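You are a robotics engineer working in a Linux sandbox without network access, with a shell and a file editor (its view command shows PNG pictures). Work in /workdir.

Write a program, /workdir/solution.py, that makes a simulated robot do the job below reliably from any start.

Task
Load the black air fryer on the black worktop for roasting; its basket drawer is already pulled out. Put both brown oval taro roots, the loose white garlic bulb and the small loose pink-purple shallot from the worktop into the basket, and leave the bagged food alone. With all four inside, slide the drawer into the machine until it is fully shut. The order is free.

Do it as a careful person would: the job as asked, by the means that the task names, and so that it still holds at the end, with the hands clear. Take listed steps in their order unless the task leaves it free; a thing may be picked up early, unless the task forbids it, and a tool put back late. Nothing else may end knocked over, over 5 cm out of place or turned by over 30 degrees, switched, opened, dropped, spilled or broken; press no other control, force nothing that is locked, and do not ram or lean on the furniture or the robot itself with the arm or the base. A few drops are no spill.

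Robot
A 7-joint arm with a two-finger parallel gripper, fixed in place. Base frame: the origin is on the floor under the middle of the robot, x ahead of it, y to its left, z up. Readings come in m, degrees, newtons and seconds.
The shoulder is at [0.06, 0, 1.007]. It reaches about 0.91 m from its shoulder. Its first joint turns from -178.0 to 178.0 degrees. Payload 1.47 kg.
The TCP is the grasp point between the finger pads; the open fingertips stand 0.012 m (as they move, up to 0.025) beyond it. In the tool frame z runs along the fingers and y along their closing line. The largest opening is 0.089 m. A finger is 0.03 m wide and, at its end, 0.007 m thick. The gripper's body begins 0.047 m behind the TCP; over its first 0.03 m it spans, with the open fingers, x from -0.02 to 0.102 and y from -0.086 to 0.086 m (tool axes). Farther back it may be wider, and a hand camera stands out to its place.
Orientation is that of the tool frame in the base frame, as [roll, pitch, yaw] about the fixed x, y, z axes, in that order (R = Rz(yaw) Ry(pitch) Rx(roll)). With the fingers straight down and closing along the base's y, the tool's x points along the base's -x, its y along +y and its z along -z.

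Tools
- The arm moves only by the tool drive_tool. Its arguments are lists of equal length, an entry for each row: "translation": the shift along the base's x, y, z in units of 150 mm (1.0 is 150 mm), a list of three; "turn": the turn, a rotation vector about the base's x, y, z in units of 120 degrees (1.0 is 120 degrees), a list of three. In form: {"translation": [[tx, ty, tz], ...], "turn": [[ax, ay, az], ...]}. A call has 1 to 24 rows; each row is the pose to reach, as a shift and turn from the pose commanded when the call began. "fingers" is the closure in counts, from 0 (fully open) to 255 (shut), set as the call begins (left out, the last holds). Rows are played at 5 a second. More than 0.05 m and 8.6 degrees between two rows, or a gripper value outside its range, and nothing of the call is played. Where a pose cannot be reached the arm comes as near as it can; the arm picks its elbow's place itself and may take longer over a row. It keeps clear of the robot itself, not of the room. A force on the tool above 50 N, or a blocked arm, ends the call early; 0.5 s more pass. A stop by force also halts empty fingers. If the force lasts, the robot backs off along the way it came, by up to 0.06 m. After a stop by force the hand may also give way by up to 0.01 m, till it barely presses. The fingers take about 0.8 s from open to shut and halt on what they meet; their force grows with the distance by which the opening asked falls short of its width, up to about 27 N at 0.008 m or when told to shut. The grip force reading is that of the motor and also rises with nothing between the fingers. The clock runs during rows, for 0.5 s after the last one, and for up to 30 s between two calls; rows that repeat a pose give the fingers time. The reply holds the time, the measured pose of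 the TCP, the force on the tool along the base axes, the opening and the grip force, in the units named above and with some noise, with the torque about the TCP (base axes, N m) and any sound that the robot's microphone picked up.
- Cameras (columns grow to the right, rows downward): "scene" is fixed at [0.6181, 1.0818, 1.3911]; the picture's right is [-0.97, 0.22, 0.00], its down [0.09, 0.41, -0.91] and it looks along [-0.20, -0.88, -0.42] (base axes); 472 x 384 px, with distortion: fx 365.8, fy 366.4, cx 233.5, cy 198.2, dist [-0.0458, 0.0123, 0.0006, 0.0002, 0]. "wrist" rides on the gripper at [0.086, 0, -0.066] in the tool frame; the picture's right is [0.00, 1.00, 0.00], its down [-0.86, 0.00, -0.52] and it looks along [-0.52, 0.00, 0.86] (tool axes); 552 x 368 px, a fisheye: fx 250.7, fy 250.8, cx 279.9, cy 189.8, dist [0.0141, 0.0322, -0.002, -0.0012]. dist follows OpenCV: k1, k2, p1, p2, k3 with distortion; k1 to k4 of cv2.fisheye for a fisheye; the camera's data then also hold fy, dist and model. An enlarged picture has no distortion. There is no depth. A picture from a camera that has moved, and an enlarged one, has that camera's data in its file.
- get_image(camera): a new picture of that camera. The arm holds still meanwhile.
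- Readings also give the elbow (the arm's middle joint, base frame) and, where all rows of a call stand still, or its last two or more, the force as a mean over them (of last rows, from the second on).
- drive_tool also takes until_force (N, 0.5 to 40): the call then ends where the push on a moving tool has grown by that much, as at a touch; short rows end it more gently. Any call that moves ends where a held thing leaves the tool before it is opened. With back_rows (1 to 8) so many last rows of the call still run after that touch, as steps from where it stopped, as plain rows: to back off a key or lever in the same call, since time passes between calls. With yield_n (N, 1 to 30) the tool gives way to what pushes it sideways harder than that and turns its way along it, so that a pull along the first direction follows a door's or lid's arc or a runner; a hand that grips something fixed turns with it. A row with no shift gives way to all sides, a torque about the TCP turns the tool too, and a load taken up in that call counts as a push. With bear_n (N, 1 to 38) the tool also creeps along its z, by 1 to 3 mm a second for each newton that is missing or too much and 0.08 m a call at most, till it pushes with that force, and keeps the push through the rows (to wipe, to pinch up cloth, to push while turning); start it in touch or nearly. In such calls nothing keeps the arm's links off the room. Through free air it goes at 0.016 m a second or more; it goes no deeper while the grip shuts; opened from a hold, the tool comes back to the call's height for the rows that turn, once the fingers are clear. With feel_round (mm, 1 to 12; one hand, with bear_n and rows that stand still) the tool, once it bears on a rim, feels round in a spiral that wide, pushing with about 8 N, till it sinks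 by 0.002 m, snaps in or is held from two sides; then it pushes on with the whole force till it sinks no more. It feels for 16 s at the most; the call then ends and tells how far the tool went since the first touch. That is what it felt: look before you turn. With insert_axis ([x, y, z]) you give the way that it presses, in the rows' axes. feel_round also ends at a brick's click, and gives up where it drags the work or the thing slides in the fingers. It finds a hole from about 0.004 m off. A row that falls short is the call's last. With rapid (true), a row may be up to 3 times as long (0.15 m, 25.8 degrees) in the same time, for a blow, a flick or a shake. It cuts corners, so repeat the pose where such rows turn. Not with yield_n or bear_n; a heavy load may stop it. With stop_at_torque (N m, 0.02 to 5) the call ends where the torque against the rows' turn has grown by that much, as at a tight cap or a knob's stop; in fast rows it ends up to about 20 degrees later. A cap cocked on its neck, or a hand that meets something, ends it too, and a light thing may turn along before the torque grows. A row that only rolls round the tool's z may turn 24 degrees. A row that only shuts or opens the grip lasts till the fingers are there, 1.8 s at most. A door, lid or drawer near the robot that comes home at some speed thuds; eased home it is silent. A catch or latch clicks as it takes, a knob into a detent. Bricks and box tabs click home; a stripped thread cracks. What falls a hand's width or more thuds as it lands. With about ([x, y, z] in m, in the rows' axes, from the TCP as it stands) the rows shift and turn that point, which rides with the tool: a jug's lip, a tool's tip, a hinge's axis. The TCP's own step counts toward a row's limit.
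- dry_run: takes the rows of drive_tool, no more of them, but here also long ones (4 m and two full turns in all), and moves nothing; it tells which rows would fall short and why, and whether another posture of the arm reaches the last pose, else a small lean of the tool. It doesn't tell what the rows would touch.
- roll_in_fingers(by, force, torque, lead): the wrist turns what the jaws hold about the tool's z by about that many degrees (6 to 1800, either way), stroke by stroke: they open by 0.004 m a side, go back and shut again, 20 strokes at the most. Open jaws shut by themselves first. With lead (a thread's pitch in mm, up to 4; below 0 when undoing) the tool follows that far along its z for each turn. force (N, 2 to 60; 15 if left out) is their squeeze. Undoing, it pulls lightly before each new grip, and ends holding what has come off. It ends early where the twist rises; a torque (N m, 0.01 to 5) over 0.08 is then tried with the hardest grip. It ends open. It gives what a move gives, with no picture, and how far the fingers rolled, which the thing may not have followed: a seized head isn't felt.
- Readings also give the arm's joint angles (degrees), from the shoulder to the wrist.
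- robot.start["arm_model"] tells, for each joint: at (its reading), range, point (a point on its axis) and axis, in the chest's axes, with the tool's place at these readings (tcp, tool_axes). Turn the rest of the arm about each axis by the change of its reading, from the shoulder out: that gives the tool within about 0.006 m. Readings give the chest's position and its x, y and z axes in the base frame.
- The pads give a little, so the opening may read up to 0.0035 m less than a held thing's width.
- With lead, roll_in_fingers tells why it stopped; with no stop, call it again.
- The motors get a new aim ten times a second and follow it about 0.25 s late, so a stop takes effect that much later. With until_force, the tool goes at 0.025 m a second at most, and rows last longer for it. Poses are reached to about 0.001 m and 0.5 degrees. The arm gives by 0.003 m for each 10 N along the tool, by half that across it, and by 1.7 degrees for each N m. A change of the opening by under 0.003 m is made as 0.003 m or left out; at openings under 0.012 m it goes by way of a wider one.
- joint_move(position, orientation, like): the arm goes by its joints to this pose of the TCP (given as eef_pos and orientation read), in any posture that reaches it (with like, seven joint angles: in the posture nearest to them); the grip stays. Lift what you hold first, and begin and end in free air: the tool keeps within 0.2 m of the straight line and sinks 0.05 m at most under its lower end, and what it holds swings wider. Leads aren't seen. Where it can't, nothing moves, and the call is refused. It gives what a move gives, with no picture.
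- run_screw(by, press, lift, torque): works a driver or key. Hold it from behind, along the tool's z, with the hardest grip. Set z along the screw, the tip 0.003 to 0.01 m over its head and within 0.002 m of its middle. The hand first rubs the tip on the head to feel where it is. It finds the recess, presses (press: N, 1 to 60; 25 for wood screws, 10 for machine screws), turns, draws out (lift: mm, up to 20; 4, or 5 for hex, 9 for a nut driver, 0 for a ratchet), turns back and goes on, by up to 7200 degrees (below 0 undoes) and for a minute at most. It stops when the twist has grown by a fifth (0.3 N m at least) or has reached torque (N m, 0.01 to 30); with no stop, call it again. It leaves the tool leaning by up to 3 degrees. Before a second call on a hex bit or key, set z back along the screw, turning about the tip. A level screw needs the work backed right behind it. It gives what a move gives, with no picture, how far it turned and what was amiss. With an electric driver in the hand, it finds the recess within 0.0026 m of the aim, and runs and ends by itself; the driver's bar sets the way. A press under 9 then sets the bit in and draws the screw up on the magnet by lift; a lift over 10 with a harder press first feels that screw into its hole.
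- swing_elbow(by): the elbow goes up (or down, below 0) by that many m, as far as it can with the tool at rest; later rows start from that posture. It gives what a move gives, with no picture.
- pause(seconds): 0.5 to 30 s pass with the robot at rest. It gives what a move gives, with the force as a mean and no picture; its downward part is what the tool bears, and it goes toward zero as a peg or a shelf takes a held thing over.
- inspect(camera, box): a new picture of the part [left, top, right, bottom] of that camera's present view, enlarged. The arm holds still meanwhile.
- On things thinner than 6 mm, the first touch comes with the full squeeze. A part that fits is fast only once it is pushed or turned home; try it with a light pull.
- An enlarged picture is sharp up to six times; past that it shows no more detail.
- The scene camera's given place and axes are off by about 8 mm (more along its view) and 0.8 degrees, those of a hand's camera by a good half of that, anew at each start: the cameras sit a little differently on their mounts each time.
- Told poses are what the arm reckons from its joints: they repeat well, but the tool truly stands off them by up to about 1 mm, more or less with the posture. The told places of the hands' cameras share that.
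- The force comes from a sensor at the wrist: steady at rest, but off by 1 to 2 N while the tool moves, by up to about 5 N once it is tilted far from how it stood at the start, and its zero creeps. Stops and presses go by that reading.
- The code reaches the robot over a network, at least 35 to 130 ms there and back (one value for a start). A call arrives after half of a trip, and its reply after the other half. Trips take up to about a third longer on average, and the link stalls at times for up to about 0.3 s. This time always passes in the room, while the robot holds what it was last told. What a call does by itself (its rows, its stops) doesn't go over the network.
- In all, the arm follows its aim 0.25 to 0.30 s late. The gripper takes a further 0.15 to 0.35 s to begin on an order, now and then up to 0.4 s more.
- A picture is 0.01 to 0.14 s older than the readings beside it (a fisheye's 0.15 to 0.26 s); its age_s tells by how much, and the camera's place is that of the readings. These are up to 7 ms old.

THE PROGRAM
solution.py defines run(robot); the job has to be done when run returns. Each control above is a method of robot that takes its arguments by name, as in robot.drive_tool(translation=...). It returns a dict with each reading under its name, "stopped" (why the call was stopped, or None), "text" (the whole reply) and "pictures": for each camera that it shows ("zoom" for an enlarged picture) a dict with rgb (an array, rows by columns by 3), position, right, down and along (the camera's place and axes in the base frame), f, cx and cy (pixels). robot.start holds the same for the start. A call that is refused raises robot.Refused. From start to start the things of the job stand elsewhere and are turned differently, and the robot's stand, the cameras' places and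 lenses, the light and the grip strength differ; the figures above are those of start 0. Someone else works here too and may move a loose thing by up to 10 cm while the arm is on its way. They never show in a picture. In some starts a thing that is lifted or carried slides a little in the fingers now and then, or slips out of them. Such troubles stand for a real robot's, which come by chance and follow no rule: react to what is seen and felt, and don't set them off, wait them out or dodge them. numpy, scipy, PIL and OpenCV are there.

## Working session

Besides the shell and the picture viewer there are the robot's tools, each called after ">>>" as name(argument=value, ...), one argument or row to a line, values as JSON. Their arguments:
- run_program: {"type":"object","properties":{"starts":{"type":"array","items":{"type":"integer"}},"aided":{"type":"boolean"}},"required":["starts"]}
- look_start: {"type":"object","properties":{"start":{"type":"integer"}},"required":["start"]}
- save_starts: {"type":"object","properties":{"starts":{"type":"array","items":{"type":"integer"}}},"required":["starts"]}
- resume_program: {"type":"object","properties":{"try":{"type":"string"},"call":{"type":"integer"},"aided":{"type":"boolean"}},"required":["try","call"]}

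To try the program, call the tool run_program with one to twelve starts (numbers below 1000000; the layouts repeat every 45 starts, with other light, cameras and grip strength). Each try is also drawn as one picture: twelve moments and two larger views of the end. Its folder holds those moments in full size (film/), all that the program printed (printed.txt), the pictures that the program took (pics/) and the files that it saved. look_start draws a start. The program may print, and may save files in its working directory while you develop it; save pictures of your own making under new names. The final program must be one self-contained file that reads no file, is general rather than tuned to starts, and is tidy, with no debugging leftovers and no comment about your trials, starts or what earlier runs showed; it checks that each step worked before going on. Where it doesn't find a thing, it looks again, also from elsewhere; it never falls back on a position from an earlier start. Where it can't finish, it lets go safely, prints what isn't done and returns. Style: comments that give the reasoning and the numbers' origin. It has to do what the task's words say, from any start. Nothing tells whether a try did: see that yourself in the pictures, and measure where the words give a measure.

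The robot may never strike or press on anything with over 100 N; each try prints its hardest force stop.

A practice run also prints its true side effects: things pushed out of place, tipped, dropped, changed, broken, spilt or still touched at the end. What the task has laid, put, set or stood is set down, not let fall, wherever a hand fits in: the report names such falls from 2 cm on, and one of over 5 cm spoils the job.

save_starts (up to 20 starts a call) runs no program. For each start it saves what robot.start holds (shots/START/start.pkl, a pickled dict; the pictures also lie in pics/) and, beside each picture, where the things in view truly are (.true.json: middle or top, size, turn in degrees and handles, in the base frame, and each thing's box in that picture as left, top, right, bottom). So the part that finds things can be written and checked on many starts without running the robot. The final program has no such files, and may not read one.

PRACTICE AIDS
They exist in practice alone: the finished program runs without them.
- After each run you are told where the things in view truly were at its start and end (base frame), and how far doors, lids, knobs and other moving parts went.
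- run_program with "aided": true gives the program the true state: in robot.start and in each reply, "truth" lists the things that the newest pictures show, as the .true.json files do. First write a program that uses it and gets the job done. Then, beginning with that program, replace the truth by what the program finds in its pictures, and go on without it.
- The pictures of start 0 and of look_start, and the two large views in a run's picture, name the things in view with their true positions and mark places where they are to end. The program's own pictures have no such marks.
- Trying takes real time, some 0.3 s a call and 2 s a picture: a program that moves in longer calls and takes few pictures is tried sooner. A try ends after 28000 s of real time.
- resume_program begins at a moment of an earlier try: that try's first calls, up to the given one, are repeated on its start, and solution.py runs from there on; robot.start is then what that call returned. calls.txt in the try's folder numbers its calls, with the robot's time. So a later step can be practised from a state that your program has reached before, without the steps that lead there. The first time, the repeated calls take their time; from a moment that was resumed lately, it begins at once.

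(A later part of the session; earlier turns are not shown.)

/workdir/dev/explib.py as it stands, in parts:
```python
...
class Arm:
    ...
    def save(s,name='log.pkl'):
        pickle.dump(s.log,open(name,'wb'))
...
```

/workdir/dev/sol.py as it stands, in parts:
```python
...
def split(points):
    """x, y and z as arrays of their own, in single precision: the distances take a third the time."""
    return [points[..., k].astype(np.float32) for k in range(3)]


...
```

>>> run_program(
  starts=[9033,18035,27038,36039,45042,54044,63006,72007,81010,90012,99013,108014],
)

```text
start 9033: the program ran to its end; ended at 265 s after 123 calls; force stops 0; side effects: none; picture: runs/024_start9033/film.png
truly, at the start (base frame, m): taro root middle [0.466, 0.37, 0.841], turned 171.0 degrees; air fryer basket top [0.501, 0.146, 0.848], turned -92.0 degrees; taro root middle [0.519, 0.538, 0.841], turned -159.0 degrees; garlic bulb middle [0.542, 0.377, 0.837], turned -166.0 degrees; shallot middle [0.467, 0.628, 0.833], turned -5.0 degrees; air fryer drawer middle [0.419, 0.148, 0.911], slid to 0.1882 (shut 0.0, open 0.2); air fryer heat dial middle [0.538, 0.197, 1.103], turned to 0.0 degrees (shut 0.0, open 230.0); air fryer timer dial middle [0.535, 0.093, 1.103], turned to 0.0 degrees (shut 0.0, open 240.0); market bag middle [0.494, 0.267, 1.665], turned -90.0 degrees
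truly, at the end (base frame, m): air fryer drawer middle [0.607, 0.143, 0.911], slid to 0.0 (shut 0.0, open 0.2); air fryer heat dial middle [0.538, 0.197, 1.103], turned to 0.0 degrees (shut 0.0, open 230.0); air fryer timer dial middle [0.535, 0.093, 1.103], turned to 0.0 degrees (shut 0.0, open 240.0); air fryer middle [0.697, 0.14, 1.01], turned -92.0 degrees
truly, parts that move: air fryer drawer slides from 0 (shut) to 200 (open) mm: 188.2 at the start, -0 to 188.5 on the way, 0 at the end; air fryer heat dial turns from 0 (shut) to 230 (open) degrees: 0 at the start, 0 to 0 on the way, 0 at the end; air fryer timer dial turns from 0 (shut) to 240 (open) degrees: 0 at the start, 0 to 0 on the way, 0 at the end; rice cooker lever slides from 0 (shut) to 16 (open) mm: -0 at the start, -0 to -0 on the way, -0 at the end
Done: the four things are in the basket and the drawer is shut.

start 18035: the program ran to its end; ended at 279 s after 132 calls; force stops 0; side effects: none; picture: runs/024_start18035/film.png
truly, at the start (base frame, m): taro root middle [0.477, 0.354, 0.841], turned 87.0 degrees; taro root middle [0.556, 0.391, 0.841], turned 27.0 degrees; garlic bulb middle [0.491, 0.548, 0.837], turned 21.0 degrees; shallot middle [0.483, 0.611, 0.833], turned 16.0 degrees; air fryer drawer middle [0.42, 0.09, 0.911], slid to 0.1884 (shut 0.0, open 0.2)
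truly, at the end (base frame, m): air fryer drawer middle [0.608, 0.09, 0.911], slid to 0.0 (shut 0.0, open 0.2); air fryer heat dial middle [0.537, 0.142, 1.103], turned to 0.0 degrees (shut 0.0, open 230.0); air fryer timer dial middle [0.537, 0.038, 1.103], turned to 0.0 degrees (shut 0.0, open 240.0); air fryer middle [0.699, 0.09, 1.01], turned -90.0 degrees
truly, parts that move: air fryer drawer slides from 0 (shut) to 200 (open) mm: 188.4 at the start, -0 to 188.4 on the way, 0 at the end; air fryer heat dial turns from 0 (shut) to 230 (open) degrees: 0 at the start, 0 to 0 on the way, 0 at the end; air fryer timer dial turns from 0 (shut) to 240 (open) degrees: 0 at the start, 0 to 0 on the way, 0 at the end; rice cooker lever slides from 0 (shut) to 16 (open) mm: -0 at the start, -0 to -0 on the way, -0 at the end
Done: the four things are in the basket and the drawer is shut.

start 27038: the program ran to its end; ended at 254 s after 120 calls; force stops 0; side effects: none; picture: runs/024_start27038/film.png
truly, at the start (base frame, m): taro root middle [0.035, 0.653, 0.841], turned -156.0 degrees; air fryer basket top [0.283, 0.41, 0.848], turned -45.0 degrees; taro root middle [-0.017, 0.75, 0.841], turned 93.0 degrees; garlic bulb middle [0.154, 0.635, 0.837], turned 39.0 degrees; shallot middle [0.058, 0.585, 0.833], turned 141.0 degrees; air fryer drawer middle [0.225, 0.352, 0.911], slid to 0.2 (shut 0.0, open 0.2); air fryer timer dial middle [0.353, 0.407, 1.103], turned to 0.0 degrees (shut 0.0, open 240.0); air fryer heat dial middle [0.279, 0.481, 1.103], turned to 0.0 degrees (shut 0.0, open 230.0); rice cooker lid middle [0.535, 0.236, 1.004], turned -45.0 degrees; peach cloth middle [0.689, 0.435, 1.156], its own corners [[0.57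, 0.431, 1.116], [0.737, 0.312, 1.138], [0.82, 0.446, 1.154], [0.657, 0.559, 1.154]], 86% lying open; air fryer middle [0.43, 0.558, 1.01], turned -45.0 degrees; rice cooker pot middle [0.535, 0.236, 0.923], turned -45.0 degrees; rice cooker plug middle [0.691, 0.264, 1.02], turned -135.0 degrees; rice cooker lever middle [0.447, 0.147, 0.891], slid to -0.0 (shut 0.0, open 0.016); basket lid middle [0.707, 0.432, 1.138], turned -45.0 degrees; rice cooker middle [0.531, 0.231, 0.895], turned -45.0 degrees
truly, at the end (base frame, m): air fryer drawer middle [0.366, 0.494, 0.911], slid to 0.0 (shut 0.0, open 0.2); air fryer heat dial middle [0.28, 0.481, 1.103], turned to 0.0 degrees (shut 0.0, open 230.0); air fryer timer dial middle [0.353, 0.407, 1.103], turned to 0.0 degrees (shut 0.0, open 240.0); air fryer middle [0.43, 0.558, 1.01], turned -45.0 degrees
truly, parts that move: air fryer drawer slides from 0 (shut) to 200 (open) mm: 200 at the start, -0 to 200 on the way, 0 at the end; air fryer timer dial turns from 0 (shut) to 240 (open) degrees: 0 at the start, 0 to 0 on the way, 0 at the end; air fryer heat dial turns from 0 (shut) to 230 (open) degrees: 0 at the start, 0 to 0 on the way, 0 at the end; rice cooker lever slides from 0 (shut) to 16 (open) mm: -0 at the start, -0 to -0 on the way, -0 at the end
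Done: the four things are in the basket and the drawer is shut.

start 36039: the program ran to its end; ended at 280 s after 128 calls; force stops 0; side effects: none; picture: runs/024_start36039/film.png
truly, at the start (base frame, m): taro root middle [0.621, -0.102, 0.841], turned -50.0 degrees; air fryer basket top [0.481, -0.283, 0.848], turned -135.0 degrees; taro root middle [0.845, 0.039, 0.841], turned -63.0 degrees; garlic bulb middle [0.701, -0.131, 0.837], turned -14.0 degrees; shallot middle [0.744, -0.014, 0.833], turned -4.0 degrees; air fryer drawer middle [0.423, -0.225, 0.911], slid to 0.2 (shut 0.0, open 0.2); air fryer timer dial middle [0.478, -0.353, 1.103], turned to 0.0 degrees (shut 0.0, open 240.0); air fryer heat dial middle [0.551, -0.28, 1.103], turned to 0.0 degrees (shut 0.0, open 230.0); air fryer middle [0.628, -0.43, 1.01], turned -135.0 degrees; rice cooker lid middle [0.306, -0.535, 1.004], turned -135.0 degrees; rice cooker lever middle [0.218, -0.447, 0.891], slid to -0.0 (shut 0.0, open 0.016); rice cooker pot middle [0.306, -0.535, 0.923], turned -135.0 degrees; rice cooker middle [0.302, -0.531, 0.895], turned -135.0 degrees; peach cloth middle [0.506, -0.689, 1.156], its own corners [[0.502, -0.57, 1.116], [0.383, -0.737, 1.138], [0.517, -0.82, 1.154], [0.629, -0.658, 1.154]], 86% lying open; market bag middle [0.573, -0.196, 1.665], turned -135.0 degrees; rice cooker plug middle [0.335, -0.691, 1.02], turned 135.0 degrees
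truly, at the end (base frame, m): air fryer drawer middle [0.564, -0.366, 0.911], slid to 0.0 (shut 0.0, open 0.2); air fryer heat dial middle [0.551, -0.28, 1.103], turned to 0.0 degrees (shut 0.0, open 230.0); air fryer timer dial middle [0.478, -0.353, 1.103], turned to 0.0 degrees (shut 0.0, open 240.0); air fryer middle [0.628, -0.43, 1.01], turned -135.0 degrees
truly, parts that move: air fryer drawer slides from 0 (shut) to 200 (open) mm: 200 at the start, -0 to 200 on the way, 0 at the end; air fryer timer dial turns from 0 (shut) to 240 (open) degrees: 0 at the start, 0 to 0 on the way, 0 at the end; air fryer heat dial turns from 0 (shut) to 230 (open) degrees: 0 at the start, 0 to 0 on the way, 0 at the end; rice cooker lever slides from 0 (shut) to 16 (open) mm: -0 at the start, -0 to -0 on the way, -0 at the end
Done: the four things are in the basket and the drawer is shut.

start 45042: the program ran to its end; ended at 275 s after 128 calls; force stops 0; side effects: none; picture: runs/024_start45042/film.png
truly, at the start (base frame, m): taro root middle [0.452, 0.253, 0.841], turned 91.0 degrees; air fryer basket top [0.502, 0.09, 0.848], turned -90.0 degrees; taro root middle [0.477, 0.628, 0.841], turned 4.0 degrees; garlic bulb middle [0.594, 0.419, 0.837], turned -9.0 degrees; shallot middle [0.461, 0.514, 0.833], turned -3.0 degrees; air fryer drawer middle [0.42, 0.09, 0.911], slid to 0.1884 (shut 0.0, open 0.2); air fryer heat dial middle [0.537, 0.142, 1.103], turned to 0.0 degrees (shut 0.0, open 230.0); air fryer timer dial middle [0.537, 0.038, 1.103], turned to 0.0 degrees (shut 0.0, open 240.0); market bag middle [0.494, 0.217, 1.665], turned -90.0 degrees; air fryer middle [0.699, 0.09, 1.01], turned -90.0 degrees
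truly, at the end (base frame, m): air fryer drawer middle [0.608, 0.09, 0.911], slid to 0.0 (shut 0.0, open 0.2); air fryer heat dial middle [0.538, 0.142, 1.103], turned to 0.0 degrees (shut 0.0, open 230.0); air fryer timer dial middle [0.538, 0.038, 1.103], turned to 0.0 degrees (shut 0.0, open 240.0); air fryer middle [0.699, 0.09, 1.01], turned -90.0 degrees
truly, parts that move: air fryer drawer slides from 0 (shut) to 200 (open) mm: 188.4 at the start, -0 to 188.7 on the way, 0 at the end; air fryer heat dial turns from 0 (shut) to 230 (open) degrees: 0 at the start, 0 to 0 on the way, 0 at the end; air fryer timer dial turns from 0 (shut) to 240 (open) degrees: 0 at the start, 0 to 0 on the way, 0 at the end; rice cooker lever slides from 0 (shut) to 16 (open) mm: -0 at the start, -0 to -0 on the way, -0 at the end
Done: the four things are in the basket and the drawer is shut.

start 54044: the program ran to its end; ended at 279 s after 127 calls; force stops 0; side effects: none; picture: runs/024_start54044/film.png
truly, at the start (base frame, m): taro root middle [0.114, 0.54, 0.841], turned 60.0 degrees; air fryer basket top [0.283, 0.41, 0.848], turned -45.0 degrees; taro root middle [0.054, 0.627, 0.841], turned -78.0 degrees; garlic bulb middle [0.179, 0.66, 0.837], turned -169.0 degrees; shallot middle [-0.004, 0.757, 0.833], turned -6.0 degrees; air fryer drawer middle [0.225, 0.352, 0.911], slid to 0.2 (shut 0.0, open 0.2)
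truly, at the end (base frame, m): air fryer drawer middle [0.366, 0.494, 0.911], slid to 0.0 (shut 0.0, open 0.2); air fryer heat dial middle [0.279, 0.481, 1.103], turned to 0.0 degrees (shut 0.0, open 230.0); air fryer timer dial middle [0.353, 0.407, 1.103], turned to 0.0 degrees (shut 0.0, open 240.0); air fryer middle [0.43, 0.558, 1.01], turned -45.0 degrees
truly, parts that move: air fryer drawer slides from 0 (shut) to 200 (open) mm: 200 at the start, -0 to 200 on the way, 0 at the end; air fryer heat dial turns from 0 (shut) to 230 (open) degrees: 0 at the start, 0 to 0 on the way, 0 at the end; air fryer timer dial turns from 0 (shut) to 240 (open) degrees: 0 at the start, 0 to 0 on the way, 0 at the end; rice cooker lever slides from 0 (shut) to 16 (open) mm: -0 at the start, -0 to -0 on the way, -0 at the end
Done: the four things are in the basket and the drawer is shut.

start 63006: the program ran to its end; ended at 277 s after 128 calls; force stops 0; side effects: none; picture: runs/024_start63006/film.png
truly, at the start (base frame, m): taro root middle [0.522, 0.285, 0.841], turned -63.0 degrees; air fryer basket top [0.54, 0.09, 0.848], turned -90.0 degrees; taro root middle [0.529, 0.615, 0.841], turned 80.0 degrees; garlic bulb middle [0.633, 0.315, 0.837], turned -106.0 degrees; shallot middle [0.518, 0.522, 0.833], turned 179.0 degrees; air fryer drawer middle [0.458, 0.09, 0.911], slid to 0.2 (shut 0.0, open 0.2); air fryer timer dial middle [0.587, 0.038, 1.103], turned to 0.0 degrees (shut 0.0, open 240.0); air fryer heat dial middle [0.587, 0.142, 1.103], turned to 0.0 degrees (shut 0.0, open 230.0); market bag middle [0.544, 0.217, 1.665], turned -90.0 degrees; air fryer middle [0.749, 0.09, 1.01], turned -90.0 degrees; rice cooker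 lid middle [0.595, -0.212, 1.004], turned -90.0 degrees
truly, at the end (base frame, m): air fryer drawer middle [0.658, 0.09, 0.911], slid to 0.0 (shut 0.0, open 0.2); air fryer heat dial middle [0.588, 0.142, 1.103], turned to 0.0 degrees (shut 0.0, open 230.0); air fryer timer dial middle [0.587, 0.038, 1.103], turned to 0.0 degrees (shut 0.0, open 240.0); air fryer middle [0.749, 0.09, 1.01], turned -90.0 degrees
truly, parts that move: air fryer drawer slides from 0 (shut) to 200 (open) mm: 200 at the start, -0 to 200 on the way, 0 at the end; air fryer timer dial turns from 0 (shut) to 240 (open) degrees: 0 at the start, 0 to 0 on the way, 0 at the end; air fryer heat dial turns from 0 (shut) to 230 (open) degrees: 0 at the start, 0 to 0 on the way, 0 at the end; rice cooker lever slides from 0 (shut) to 16 (open) mm: -0 at the start, -0 to -0 on the way, -0 at the end
Done: the four things are in the basket and the drawer is shut.

start 72007: the program ran to its end; ended at 259 s after 124 calls; force stops 0; side effects: none; picture: runs/024_start72007/film.png
truly, at the start (base frame, m): taro root middle [0.523, 0.31, 0.841], turned -57.0 degrees; taro root middle [0.558, 0.589, 0.841], turned -159.0 degrees; garlic bulb middle [0.628, 0.369, 0.837], turned 40.0 degrees; shallot middle [0.579, 0.462, 0.833], turned -38.0 degrees; air fryer drawer middle [0.458, 0.09, 0.911], slid to 0.2 (shut 0.0, open 0.2); air fryer heat dial middle [0.587, 0.142, 1.103], turned to 0.0 degrees (shut 0.0, open 230.0)
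truly, at the end (base frame, m): air fryer drawer middle [0.658, 0.09, 0.911], slid to 0.0 (shut 0.0, open 0.2); air fryer heat dial middle [0.587, 0.142, 1.103], turned to 0.0 degrees (shut 0.0, open 230.0); air fryer timer dial middle [0.587, 0.038, 1.103], turned to 0.0 degrees (shut 0.0, open 240.0); air fryer middle [0.749, 0.09, 1.01], turned -90.0 degrees; rice cooker lever middle [0.47, -0.212, 0.891], slid to -0.0 (shut 0.0, open 0.016); bag of dried chillies middle [0.74, 0.329, 0.915], turned -90.0 degrees
truly, parts that move: air fryer drawer slides from 0 (shut) to 200 (open) mm: 200 at the start, -0 to 200 on the way, 0 at the end; air fryer heat dial turns from 0 (shut) to 230 (open) degrees: 0 at the start, 0 to 0 on the way, 0 at the end; air fryer timer dial turns from 0 (shut) to 240 (open) degrees: 0 at the start, 0 to 0 on the way, 0 at the end; rice cooker lever slides from 0 (shut) to 16 (open) mm: -0 at the start, -0 to -0 on the way, -0 at the end
Done: the four things are in the basket and the drawer is shut.

start 81010: the program ran to its end; ended at 258 s after 125 calls; force stops 0; side effects: none; picture: runs/024_start81010/film.png
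truly, at the start (base frame, m): taro root middle [0.539, 0.309, 0.841], turned -111.0 degrees; taro root middle [0.534, 0.488, 0.841], turned -159.0 degrees; garlic bulb middle [0.541, 0.397, 0.837], turned 115.0 degrees; shallot middle [0.505, 0.559, 0.833], turned -153.0 degrees; air fryer drawer middle [0.458, 0.09, 0.911], slid to 0.2 (shut 0.0, open 0.2)
truly, at the end (base frame, m): air fryer drawer middle [0.658, 0.09, 0.911], slid to 0.0 (shut 0.0, open 0.2); air fryer heat dial middle [0.588, 0.142, 1.103], turned to 0.0 degrees (shut 0.0, open 230.0); air fryer timer dial middle [0.588, 0.038, 1.103], turned to 0.0 degrees (shut 0.0, open 240.0); air fryer middle [0.749, 0.09, 1.01], turned -90.0 degrees
truly, parts that move: air fryer drawer slides from 0 (shut) to 200 (open) mm: 200 at the start, -0 to 200 on the way, 0 at the end; air fryer heat dial turns from 0 (shut) to 230 (open) degrees: 0 at the start, 0 to 0 on the way, 0 at the end; air fryer timer dial turns from 0 (shut) to 240 (open) degrees: 0 at the start, 0 to 0 on the way, 0 at the end; rice cooker lever slides from 0 (shut) to 16 (open) mm: -0 at the start, -0 to -0 on the way, -0 at the end
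Done: the four things are in the basket and the drawer is shut.

start 90012: the program ran to its end; ended at 289 s after 135 calls; force stops 0; side effects: none; picture: runs/024_start90012/film.png
truly, at the start (base frame, m): taro root middle [0.491, 0.34, 0.841], turned 74.0 degrees; air fryer basket top [0.503, 0.09, 0.848], turned -90.0 degrees; taro root middle [0.517, 0.496, 0.841], turned -105.0 degrees; garlic bulb middle [0.6, 0.431, 0.837], turned 97.0 degrees; shallot middle [0.45, 0.548, 0.833], turned -92.0 degrees; air fryer drawer middle [0.421, 0.09, 0.911], slid to 0.1869 (shut 0.0, open 0.2); air fryer heat dial middle [0.537, 0.142, 1.103], turned to 0.0 degrees (shut 0.0, open 230.0); air fryer timer dial middle [0.537, 0.038, 1.103], turned to 0.0 degrees (shut 0.0, open 240.0); market bag middle [0.494, 0.217, 1.665], turned -90.0 degrees; air fryer middle [0.699, 0.09, 1.01], turned -90.0 degrees; bag of dried chillies middle [0.69, 0.329, 0.915], turned -90.0 degrees
truly, at the end (base frame, m): air fryer drawer middle [0.608, 0.09, 0.911], slid to 0.0 (shut 0.0, open 0.2); air fryer heat dial middle [0.538, 0.142, 1.103], turned to 0.0 degrees (shut 0.0, open 230.0); air fryer timer dial middle [0.538, 0.038, 1.103], turned to 0.0 degrees (shut 0.0, open 240.0); air fryer middle [0.699, 0.09, 1.01], turned -90.0 degrees
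truly, parts that move: air fryer drawer slides from 0 (shut) to 200 (open) mm: 186.9 at the start, -0 to 200 on the way, 0 at the end; air fryer heat dial turns from 0 (shut) to 230 (open) degrees: 0 at the start, 0 to 0 on the way, 0 at the end; air fryer timer dial turns from 0 (shut) to 240 (open) degrees: 0 at the start, 0 to 0 on the way, 0 at the end; rice cooker lever slides from 0 (shut) to 16 (open) mm: -0 at the start, -0 to -0 on the way, -0 at the end
Done: the four things are in the basket and the drawer is shut.

start 99013: the program ran to its end; ended at 288 s after 126 calls; force stops 0; side effects: none; picture: runs/024_start99013/film.png
truly, at the start (base frame, m): taro root middle [0.141, 0.546, 0.841], turned 180.0 degrees; air fryer basket top [0.283, 0.41, 0.848], turned -45.0 degrees; taro root middle [-0.016, 0.718, 0.841], turned -168.0 degrees; garlic bulb middle [0.047, 0.592, 0.837], turned -132.0 degrees; shallot middle [0.032, 0.661, 0.833], turned -65.0 degrees; air fryer drawer middle [0.225, 0.352, 0.911], slid to 0.2 (shut 0.0, open 0.2); air fryer timer dial middle [0.353, 0.407, 1.103], turned to 0.0 degrees (shut 0.0, open 240.0); air fryer heat dial middle [0.279, 0.481, 1.103], turned to 0.0 degrees (shut 0.0, open 230.0); rice cooker lid middle [0.535, 0.236, 1.004], turned -45.0 degrees; air fryer middle [0.43, 0.558, 1.01], turned -45.0 degrees; rice cooker lever middle [0.447, 0.147, 0.891], slid to -0.0 (shut 0.0, open 0.016); rice cooker pot middle [0.535, 0.236, 0.923], turned -45.0 degrees; rice cooker middle [0.531, 0.231, 0.895], turned -45.0 degrees; peach cloth middle [0.689, 0.435, 1.156], its own corners [[0.57, 0.431, 1.116], [0.737, 0.312, 1.138], [0.82, 0.446, 1.154], [0.657, 0.559, 1.154]],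 86% lying open; rice cooker plug middle [0.691, 0.264, 1.02], turned -135.0 degrees; basket lid middle [0.707, 0.432, 1.138], turned -45.0 degrees
truly, at the end (base frame, m): air fryer drawer middle [0.366, 0.494, 0.911], slid to 0.0 (shut 0.0, open 0.2); air fryer heat dial middle [0.279, 0.481, 1.103], turned to 0.0 degrees (shut 0.0, open 230.0); air fryer timer dial middle [0.353, 0.407, 1.103], turned to 0.0 degrees (shut 0.0, open 240.0); air fryer middle [0.43, 0.558, 1.01], turned -45.0 degrees
truly, parts that move: air fryer drawer slides from 0 (shut) to 200 (open) mm: 200 at the start, -0 to 200 on the way, 0 at the end; air fryer timer dial turns from 0 (shut) to 240 (open) degrees: 0 at the start, 0 to 0 on the way, 0 at the end; air fryer heat dial turns from 0 (shut) to 230 (open) degrees: 0 at the start, 0 to 0 on the way, 0 at the end; rice cooker lever slides from 0 (shut) to 16 (open) mm: -0 at the start, -0 to -0 on the way, -0 at the end
Done: the four things are in the basket and the drawer is shut.

start 108014: the program ran to its end; ended at 295 s after 141 calls; force stops 0; side effects: none; picture: runs/024_start108014/film.png
truly, at the start (base frame, m): taro root middle [0.461, 0.369, 0.841], turned 178.0 degrees; taro root middle [0.47, 0.45, 0.841], turned -90.0 degrees; garlic bulb middle [0.538, 0.481, 0.837], turned -2.0 degrees; shallot middle [0.485, 0.519, 0.833], turned -85.0 degrees; air fryer drawer middle [0.427, 0.091, 0.911], slid to 0.1809 (shut 0.0, open 0.2)
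truly, at the end (base frame, m): air fryer drawer middle [0.608, 0.09, 0.911], slid to 0.0 (shut 0.0, open 0.2); air fryer heat dial middle [0.538, 0.142, 1.103], turned to 0.0 degrees (shut 0.0, open 230.0); air fryer timer dial middle [0.537, 0.038, 1.103], turned to 0.0 degrees (shut 0.0, open 240.0); air fryer middle [0.698, 0.09, 1.01], turned -90.0 degrees
truly, parts that move: air fryer drawer slides from 0 (shut) to 200 (open) mm: 180.9 at the start, -0 to 200 on the way, 0 at the end; air fryer heat dial turns from 0 (shut) to 230 (open) degrees: 0 at the start, 0 to 0 on the way, 0 at the end; air fryer timer dial turns from 0 (shut) to 240 (open) degrees: 0 at the start, 0 to 0 on the way, 0 at the end; rice cooker lever slides from 0 (shut) to 16 (open) mm: -0 at the start, -0 to -0 on the way, -0 at the end
Done: the four things are in the basket and the drawer is shut.
```

```bash
cd /workdir && md5sum solution.py && ls runs | grep '^024' && for d in runs/024_start*; do echo $d; ls $d/pics | grep png | tail -5 | tr '\n' ' '; echo; tail -4 $d/printed.txt; done
```

```text
fc7067cd9f21106a7b96912df842fd4b  solution.py
024_start108014
024_start18035
024_start27038
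024_start36039
024_start45042
024_start54044
024_start63006
024_start72007
024_start81010
024_start90012
024_start9033
024_start99013
runs/024_start108014
131_wrist.png 134_wrist.png 139_wrist.png 161_wrist.png 172_wrist.png 
Done: the four things are in the basket and the drawer is shut.
runs/024_start18035
123_wrist.png 127_wrist.png 131_wrist.png 151_wrist.png 163_wrist.png 
Done: the four things are in the basket and the drawer is shut.
runs/024_start27038
110_wrist.png 113_wrist.png 118_wrist.png 137_wrist.png 149_wrist.png 
Done: the four things are in the basket and the drawer is shut.
runs/024_start36039
119_wrist.png 123_wrist.png 127_wrist.png 147_wrist.png 159_wrist.png 
Done: the four things are in the basket and the drawer is shut.
runs/024_start45042
121_wrist.png 124_wrist.png 129_wrist.png 147_wrist.png 159_wrist.png 
Done: the four things are in the basket and the drawer is shut.
runs/024_start54044
120_wrist.png 124_wrist.png 128_wrist.png 147_wrist.png 158_wrist.png 
Done: the four things are in the basket and the drawer is shut.
runs/024_start63006
120_wrist.png 123_wrist.png 128_wrist.png 146_wrist.png 158_wrist.png 
Done: the four things are in the basket and the drawer is shut.
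runs/024_start72007
112_wrist.png 115_wrist.png 120_wrist.png 144_wrist.png 154_wrist.png 
Done: the four things are in the basket and the drawer is shut.
runs/024_start81010
114_wrist.png 118_wrist.png 122_wrist.png 144_wrist.png 155_wrist.png 
Done: the four things are in the basket and the drawer is shut.
runs/024_start90012
129_wrist.png 132_wrist.png 137_wrist.png 155_wrist.png 167_wrist.png 
Done: the four things are in the basket and the drawer is shut.
runs/024_start9033
113_wrist.png 116_wrist.png 121_wrist.png 141_wrist.png 153_wrist.png 
Done: the four things are in the basket and the drawer is shut.
runs/024_start99013
119_wrist.png 122_wrist.png 127_wrist.png 146_wrist.png 157_wrist.png 
Done: the four things are in the basket and the drawer is shut.
```

```bash
cd /workdir && mkdir -p v && python3 - <<'E'
import glob,os
from PIL import Image, ImageDraw
ds=sorted(glob.glob('runs/024_start*'),key=lambda d:int(d.split('start')[1]))
for name,idx in (('a',-2),('b',-1)):
    S=Image.new('RGB',(552*3,368*4))
    for i,d in enumerate(ds):
        p=sorted(glob.glob(d+'/pics/*_wrist.png'))[idx]
        im=Image.open(p).convert('RGB').resize((552,368))
        ImageDraw.Draw(im).text((5,5),d.split('/')[1]+' '+os.path.basename(p),fill=(255,255,0))
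        S.paste(im,(552*(i%3),368*(i//3)))
    S.save(f'v/final_{name}.png')
E
```

```text
(no output)
```

View /workdir/v/final_a.png

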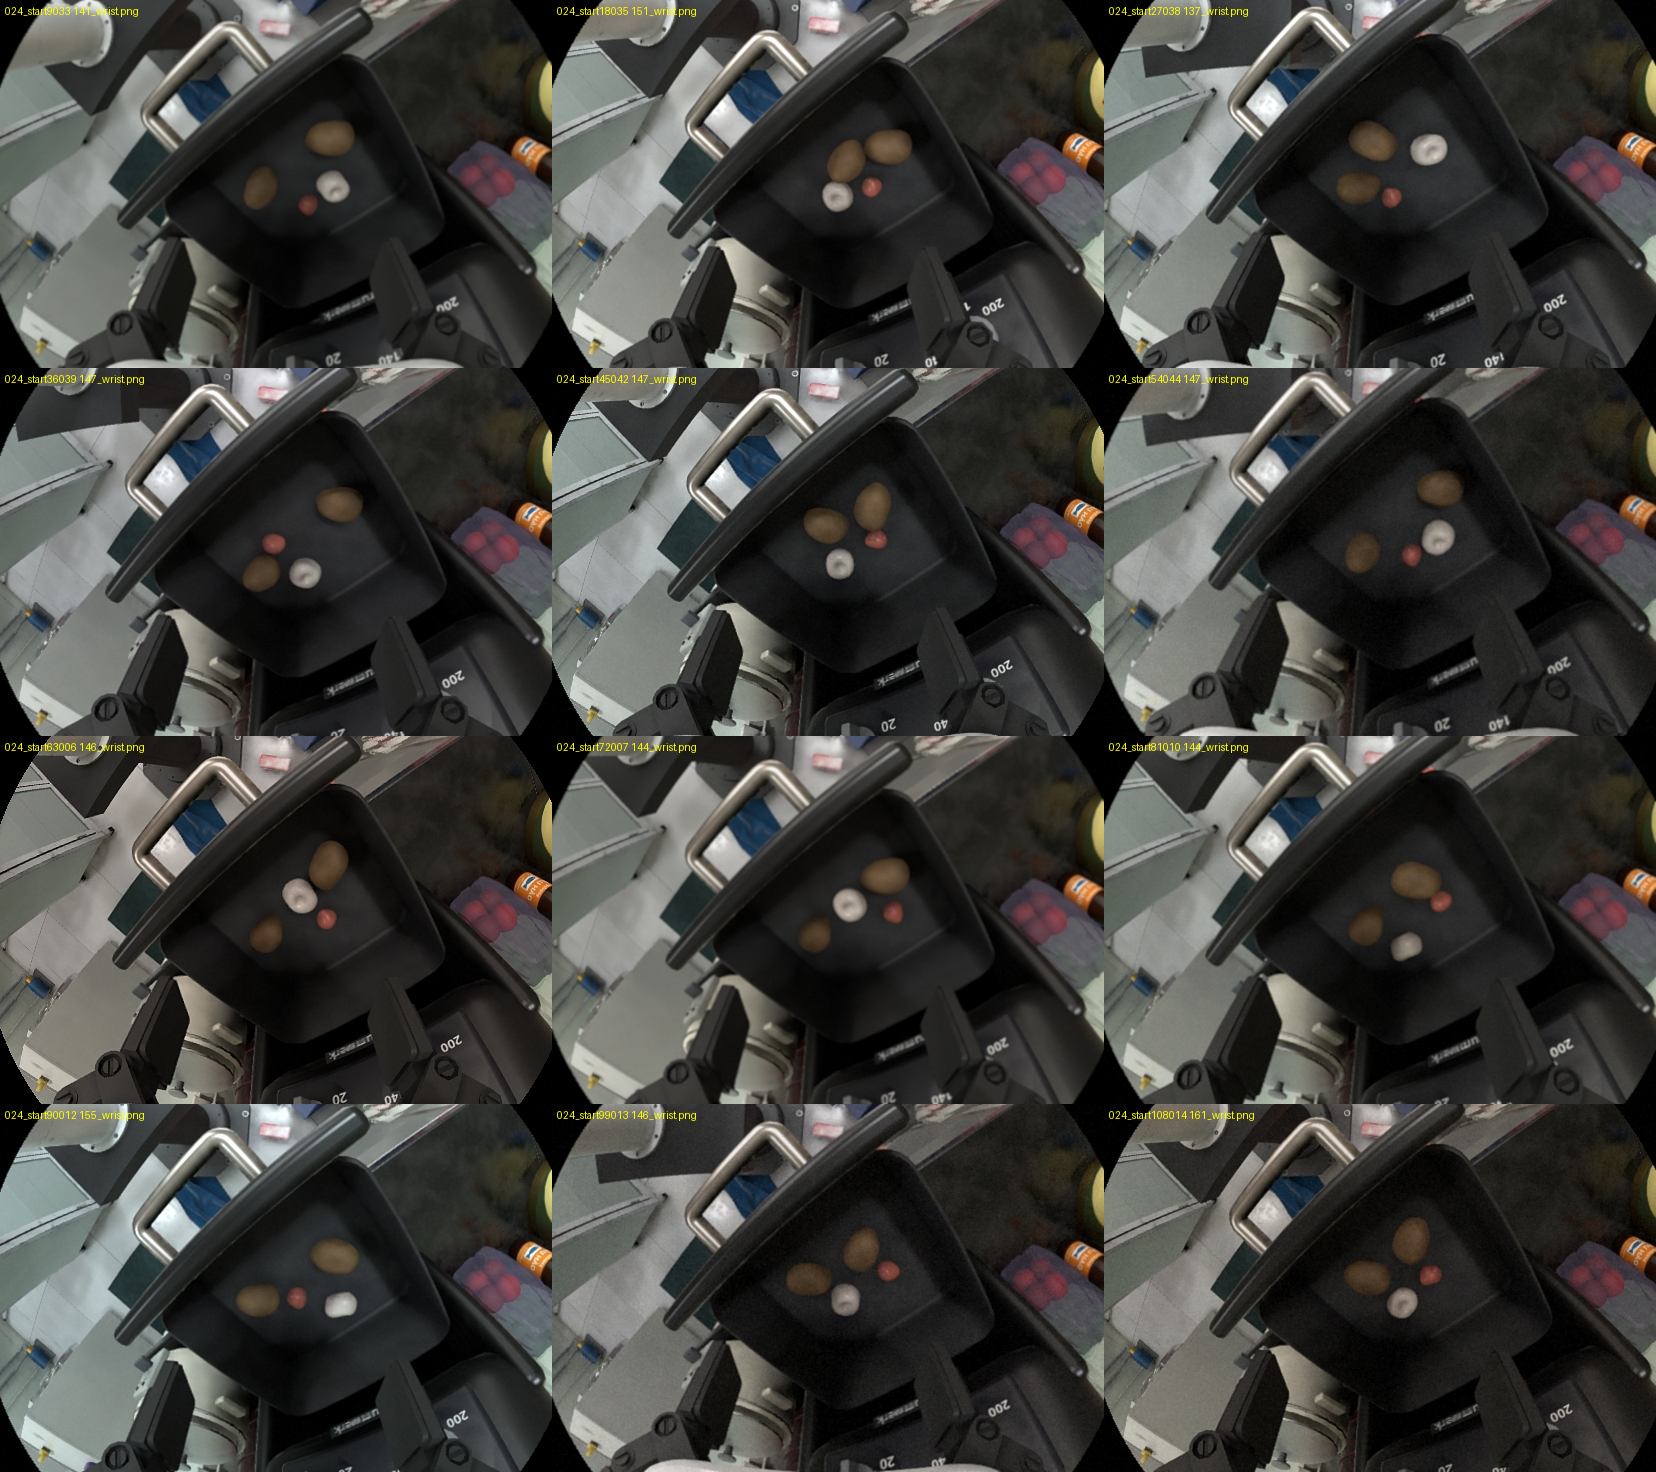

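View /workdir/v/final_b.png

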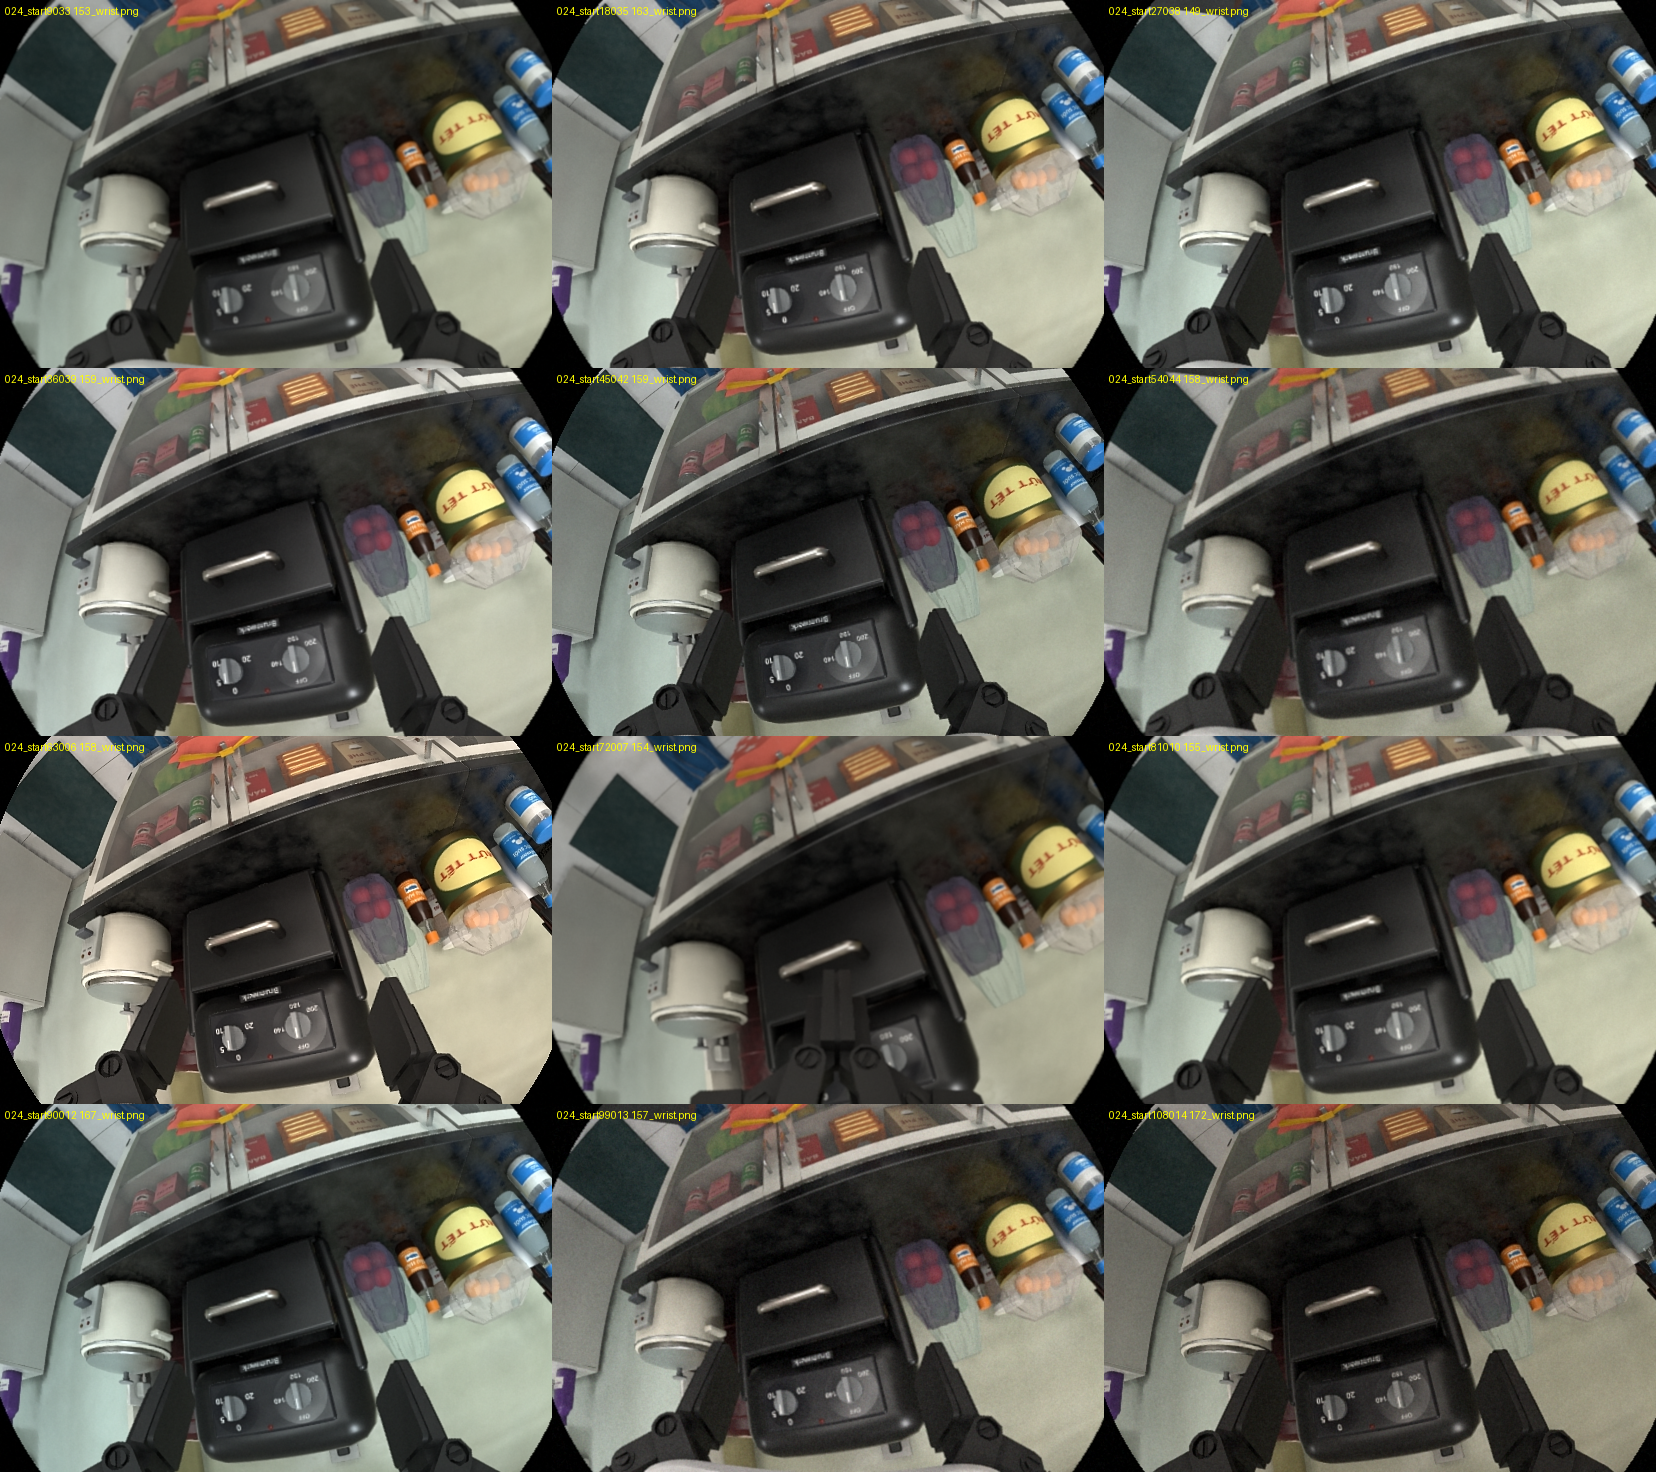

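```bash
cd /workdir && tail -22 runs/024_start72007/calls.txt | cut -c1-260; echo; tail -16 runs/024_start81010/calls.txt | cut -c1-260; grep -n "def shut_drawer" -A95 solution.py | head -170
```

```text
103 206.2 s drive_tool
104 210.5 s drive_tool
105 214.7 s drive_tool
106 218.1 s drive_tool
107 218.9 s drive_tool
108 220.2 s drive_tool
109 223.0 s drive_tool
110 226.7 s drive_tool
111 230.2 s drive_tool
112 233.6 s drive_tool
113 235.0 s drive_tool
114 236.0 s swing_elbow
115 236.0 s get_image
116 238.0 s drive_tool
117 241.7 s drive_tool
118 245.9 s drive_tool
119 250.1 s drive_tool
120 253.5 s drive_tool
121 255.3 s drive_tool
122 257.9 s drive_tool
123 258.8 s swing_elbow
124 258.9 s get_image

110 225.4 s drive_tool
111 228.3 s drive_tool
112 230.9 s drive_tool
113 232.3 s drive_tool
114 233.3 s swing_elbow
115 233.3 s get_image
116 235.5 s drive_tool
117 238.8 s drive_tool
118 243.0 s drive_tool
119 247.3 s drive_tool
120 250.7 s drive_tool
121 252.5 s drive_tool
122 255.4 s drive_tool
123 257.2 s drive_tool
124 258.2 s swing_elbow
125 258.2 s get_image
```

```bash
cd /workdir && grep -n "def " solution.py | tail -40; grep -n -i "drawer" solution.py | tail -40
```

```text
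950:def in_sight(world, view, thing):
959:def things_after(world, view):
979:def measure_mount(world, views):
992:    def misses(guess):
1013:    def __init__(self, robot):
1018:    def take_note(self, reading):
1026:    def play(self, rows, **options):
1039:    def move(self, corners, step=0.025, **options):
1046:    def feel(self, corners, force):
1052:    def grip(self, gap):
1055:    def raise_elbow(self):
1059:    def view(self, reply=None):
1087:    def __init__(self, robot):
1095:    def local(self, pose):
1098:    def go(self, goal):
1108:    def view_from(self, pose, gap=FULL_GAP):
1115:    def worktop_view(self, target, spin, distance):
1119:    def note(self, view):
1122:    def believe(self, fit):
1125:    def find_fryer(self):
1143:    def survey(self):
1162:    def look_round(self):
1170:    def look_into_basket(self):
1180:    def set_opening(self, opening, at_stop=False):
1187:    def draw_out(self):
1189:        def behind(opening, z):     # the fingers touch the panel when the TCP is 16 mm behind it
1205:    def push_home(self):
1207:        def before(opening, lean):  # the fingers touch the bar when the TCP is 26 mm before its middle
1230:    def shut(self):
1240:    def aim(self, grasp):
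1256:    def take(self, grasp):
1277:    def holds(self):
1286:    def forget(self):
1290:    def set_down(self, over, pose, open_gap, anywhere=False):
1308:    def put_in_basket(self):
1318:    def put_back(self):
1321:    def load(self):
1341:    def outside(self):
1344:    def withdraw(self):
1352:def run(robot):
1:"""Load the air fryer with two taro roots, a garlic bulb and a shallot, then shut its drawer.
4:2. Draw the drawer out to its end if it stands short of it: the hand needs the whole opening.
6:4. Count the things in the basket, push the drawer home and see that it stays there.
26:# the floor under the handle's bar when the drawer is shut, "in" runs the way the drawer shuts,
46:DRAWER_BOXES = [                                        # when shut; the basket is added to these
318:        found += [box_distance((a, left, z), *box) for box in DRAWER_BOXES]
696:# Finding the fryer. A "fit" is its frame (x, y, yaw) and how far the drawer stands out.
707:    grid([-0.25], (-0.1, 0, 0.1), (0.93, 1.00))])                               # air before the drawer
711:    """Base-frame places of fryer-frame points for each fit; those that slide go with the drawer."""
742:    # Any bearing, with the drawer facing the robot and within its reach.
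767:    """Rows of a point on an edge, the way to its lighter side, and 1 if it goes with the drawer:
770:    panel = outline(eye, *DRAWER_BOXES[0], 0.006, 0.006)
840:    """How far the drawer stands out. Highlights run beside its edges, so it takes a clearly
843:    parts = np.array_split(fits, 24)        # the outline changes as the drawer moves
1079:DRAWER_SPIN = 130 * DEG
1179:    # ----- The drawer -----
1181:        """The panel's place is seen better than the housing's. So where the drawer is at its
1188:        """Hook the shut fingers behind the panel's top and draw the drawer to its stop."""
1190:            return self.local((PANEL_BACK + 0.016 - opening, 0, z, 0, 0, DRAWER_SPIN))
1206:        """Push the handle's bar with the shut fingers. True if the drawer ran against its end."""
1208:            return self.local((-0.026 - opening, 0, HANDLE_Z + 0.005, -lean, 0, DRAWER_SPIN))
1231:        self.world.things = []      # they go with the drawer
1237:        raise Unfinished("the drawer doesn't stay shut")
1339:            raise Unfinished("not in the basket: " + ", ".join(self.outside()) + "; the drawer is left open")
1358:        print("Done: the four things are in the basket and the drawer is shut.")
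```

```bash
cd /workdir && sed -n 1048,1062p solution.py; sed -n 1105,1114p solution.py; sed -n 1203,1238p solution.py; sed -n 1340,1370p solution.py
```

```text
        last 20 mm go at 10 mm a second, because a stop takes a quarter of a second to act."""
        rows = between([self.pose, *corners], 0.001, 0.5 * DEG)[::-1]
        return self.play(np.vstack([rows[:20:2], rows[20::5]])[::-1], until_force=force)

    def grip(self, gap):
        self.play(self.pose[None], fingers=int(round(255 * np.clip(1 - gap / FULL_GAP, 0, 1))))

    def raise_elbow(self):
        """Long moves let the elbow drift aside, where the plans don't expect it."""
        self.take_note(self.robot.swing_elbow(by=0.3))

    def view(self, reply=None):
        """The wrist camera's view in a reply, or else a new one."""
        reply = reply or self.robot.get_image(camera="wrist")
        return View(reply["pictures"]["wrist"], np.column_stack(hand_balls(self.pose, self.gap)), self.mount)
            return self.hand.move(route)
        return self.hand.feel(route, 2 * TOUCH)     # turning the hand shifts the force reading

    def view_from(self, pose, gap=FULL_GAP):
        """The view from a pose, with the fingers opened out of its way."""
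        if self.go(pose) and self.hand.gap < gap - 0.005:
            self.hand.grip(gap)
        self.hand.raise_elbow()
        return self.hand.view()

        self.set_opening(opening, at_stop and opening > TRAVEL - 0.02)      # allowing for the error of sight

    def push_home(self):
        """Push the handle's bar with the shut fingers. True if the drawer ran against its end."""
        def before(opening, lean):  # the fingers touch the bar when the TCP is 26 mm before its middle
            return self.local((-0.026 - opening, 0, HANDLE_Z + 0.005, -lean, 0, DRAWER_SPIN))

        # Near the housing the wrist leans back, away from the dials.
        opening, lean = self.world.opening, 15 * DEG
        first = before(opening + 0.02, np.interp(opening, (0.05, TRAVEL), (lean, 0)))
        self.hand.grip(0)
        if not self.go(first):
            return False
        # A catch may take up to 40 N. Push only as hard as it takes to hear it click.
        clicked = False
        for force in (12, 25, 38):
            on_the_way = [before(0.05, lean)] if opening > 0.06 else []
            self.hand.feel([*on_the_way, before(-0.018, lean)], force)
            clicked = clicked or "click" in self.hand.sounds
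            opening = -0.026 - self.world.fryer.from_base(self.hand.pose[:3])[0]
            if clicked and opening < 0.012:
                break
        stopped = bool(self.hand.reading["stopped"])
        self.world.opening = max(opening, 0)
        self.hand.move([before(opening + 0.05, lean)], 0.012)
        return stopped and opening < 0.012

    def shut(self):
        self.world.things = []      # they go with the drawer
        for _ in range(3):
            home = self.push_home()
            self.world.opening = max(measure_opening(self.world, self.view_from(self.local(FRONT_VIEW))), 0)
            if home and self.world.opening < 0.015:
                return
        raise Unfinished("the drawer doesn't stay shut")


    def outside(self):
        return self.world.lacking([thing for thing in self.world.things if self.world.in_basket(thing.centre)])

    def withdraw(self):
        """Leave off safely: what is held goes back to where it lay, and the hand stands clear."""
        if self.grasp:
            self.put_back()
        if self.world:
            self.go(self.local(FRONT_VIEW))


def run(robot):
    job = Job(robot)
    try:
        job.survey()
        job.load()
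        job.shut()
        print("Done: the four things are in the basket and the drawer is shut.")
    except (Unfinished, robot.Refused) as trouble:
        print(f"Not done: {trouble}")
        with contextlib.suppress(robot.Refused):
            job.withdraw()
```

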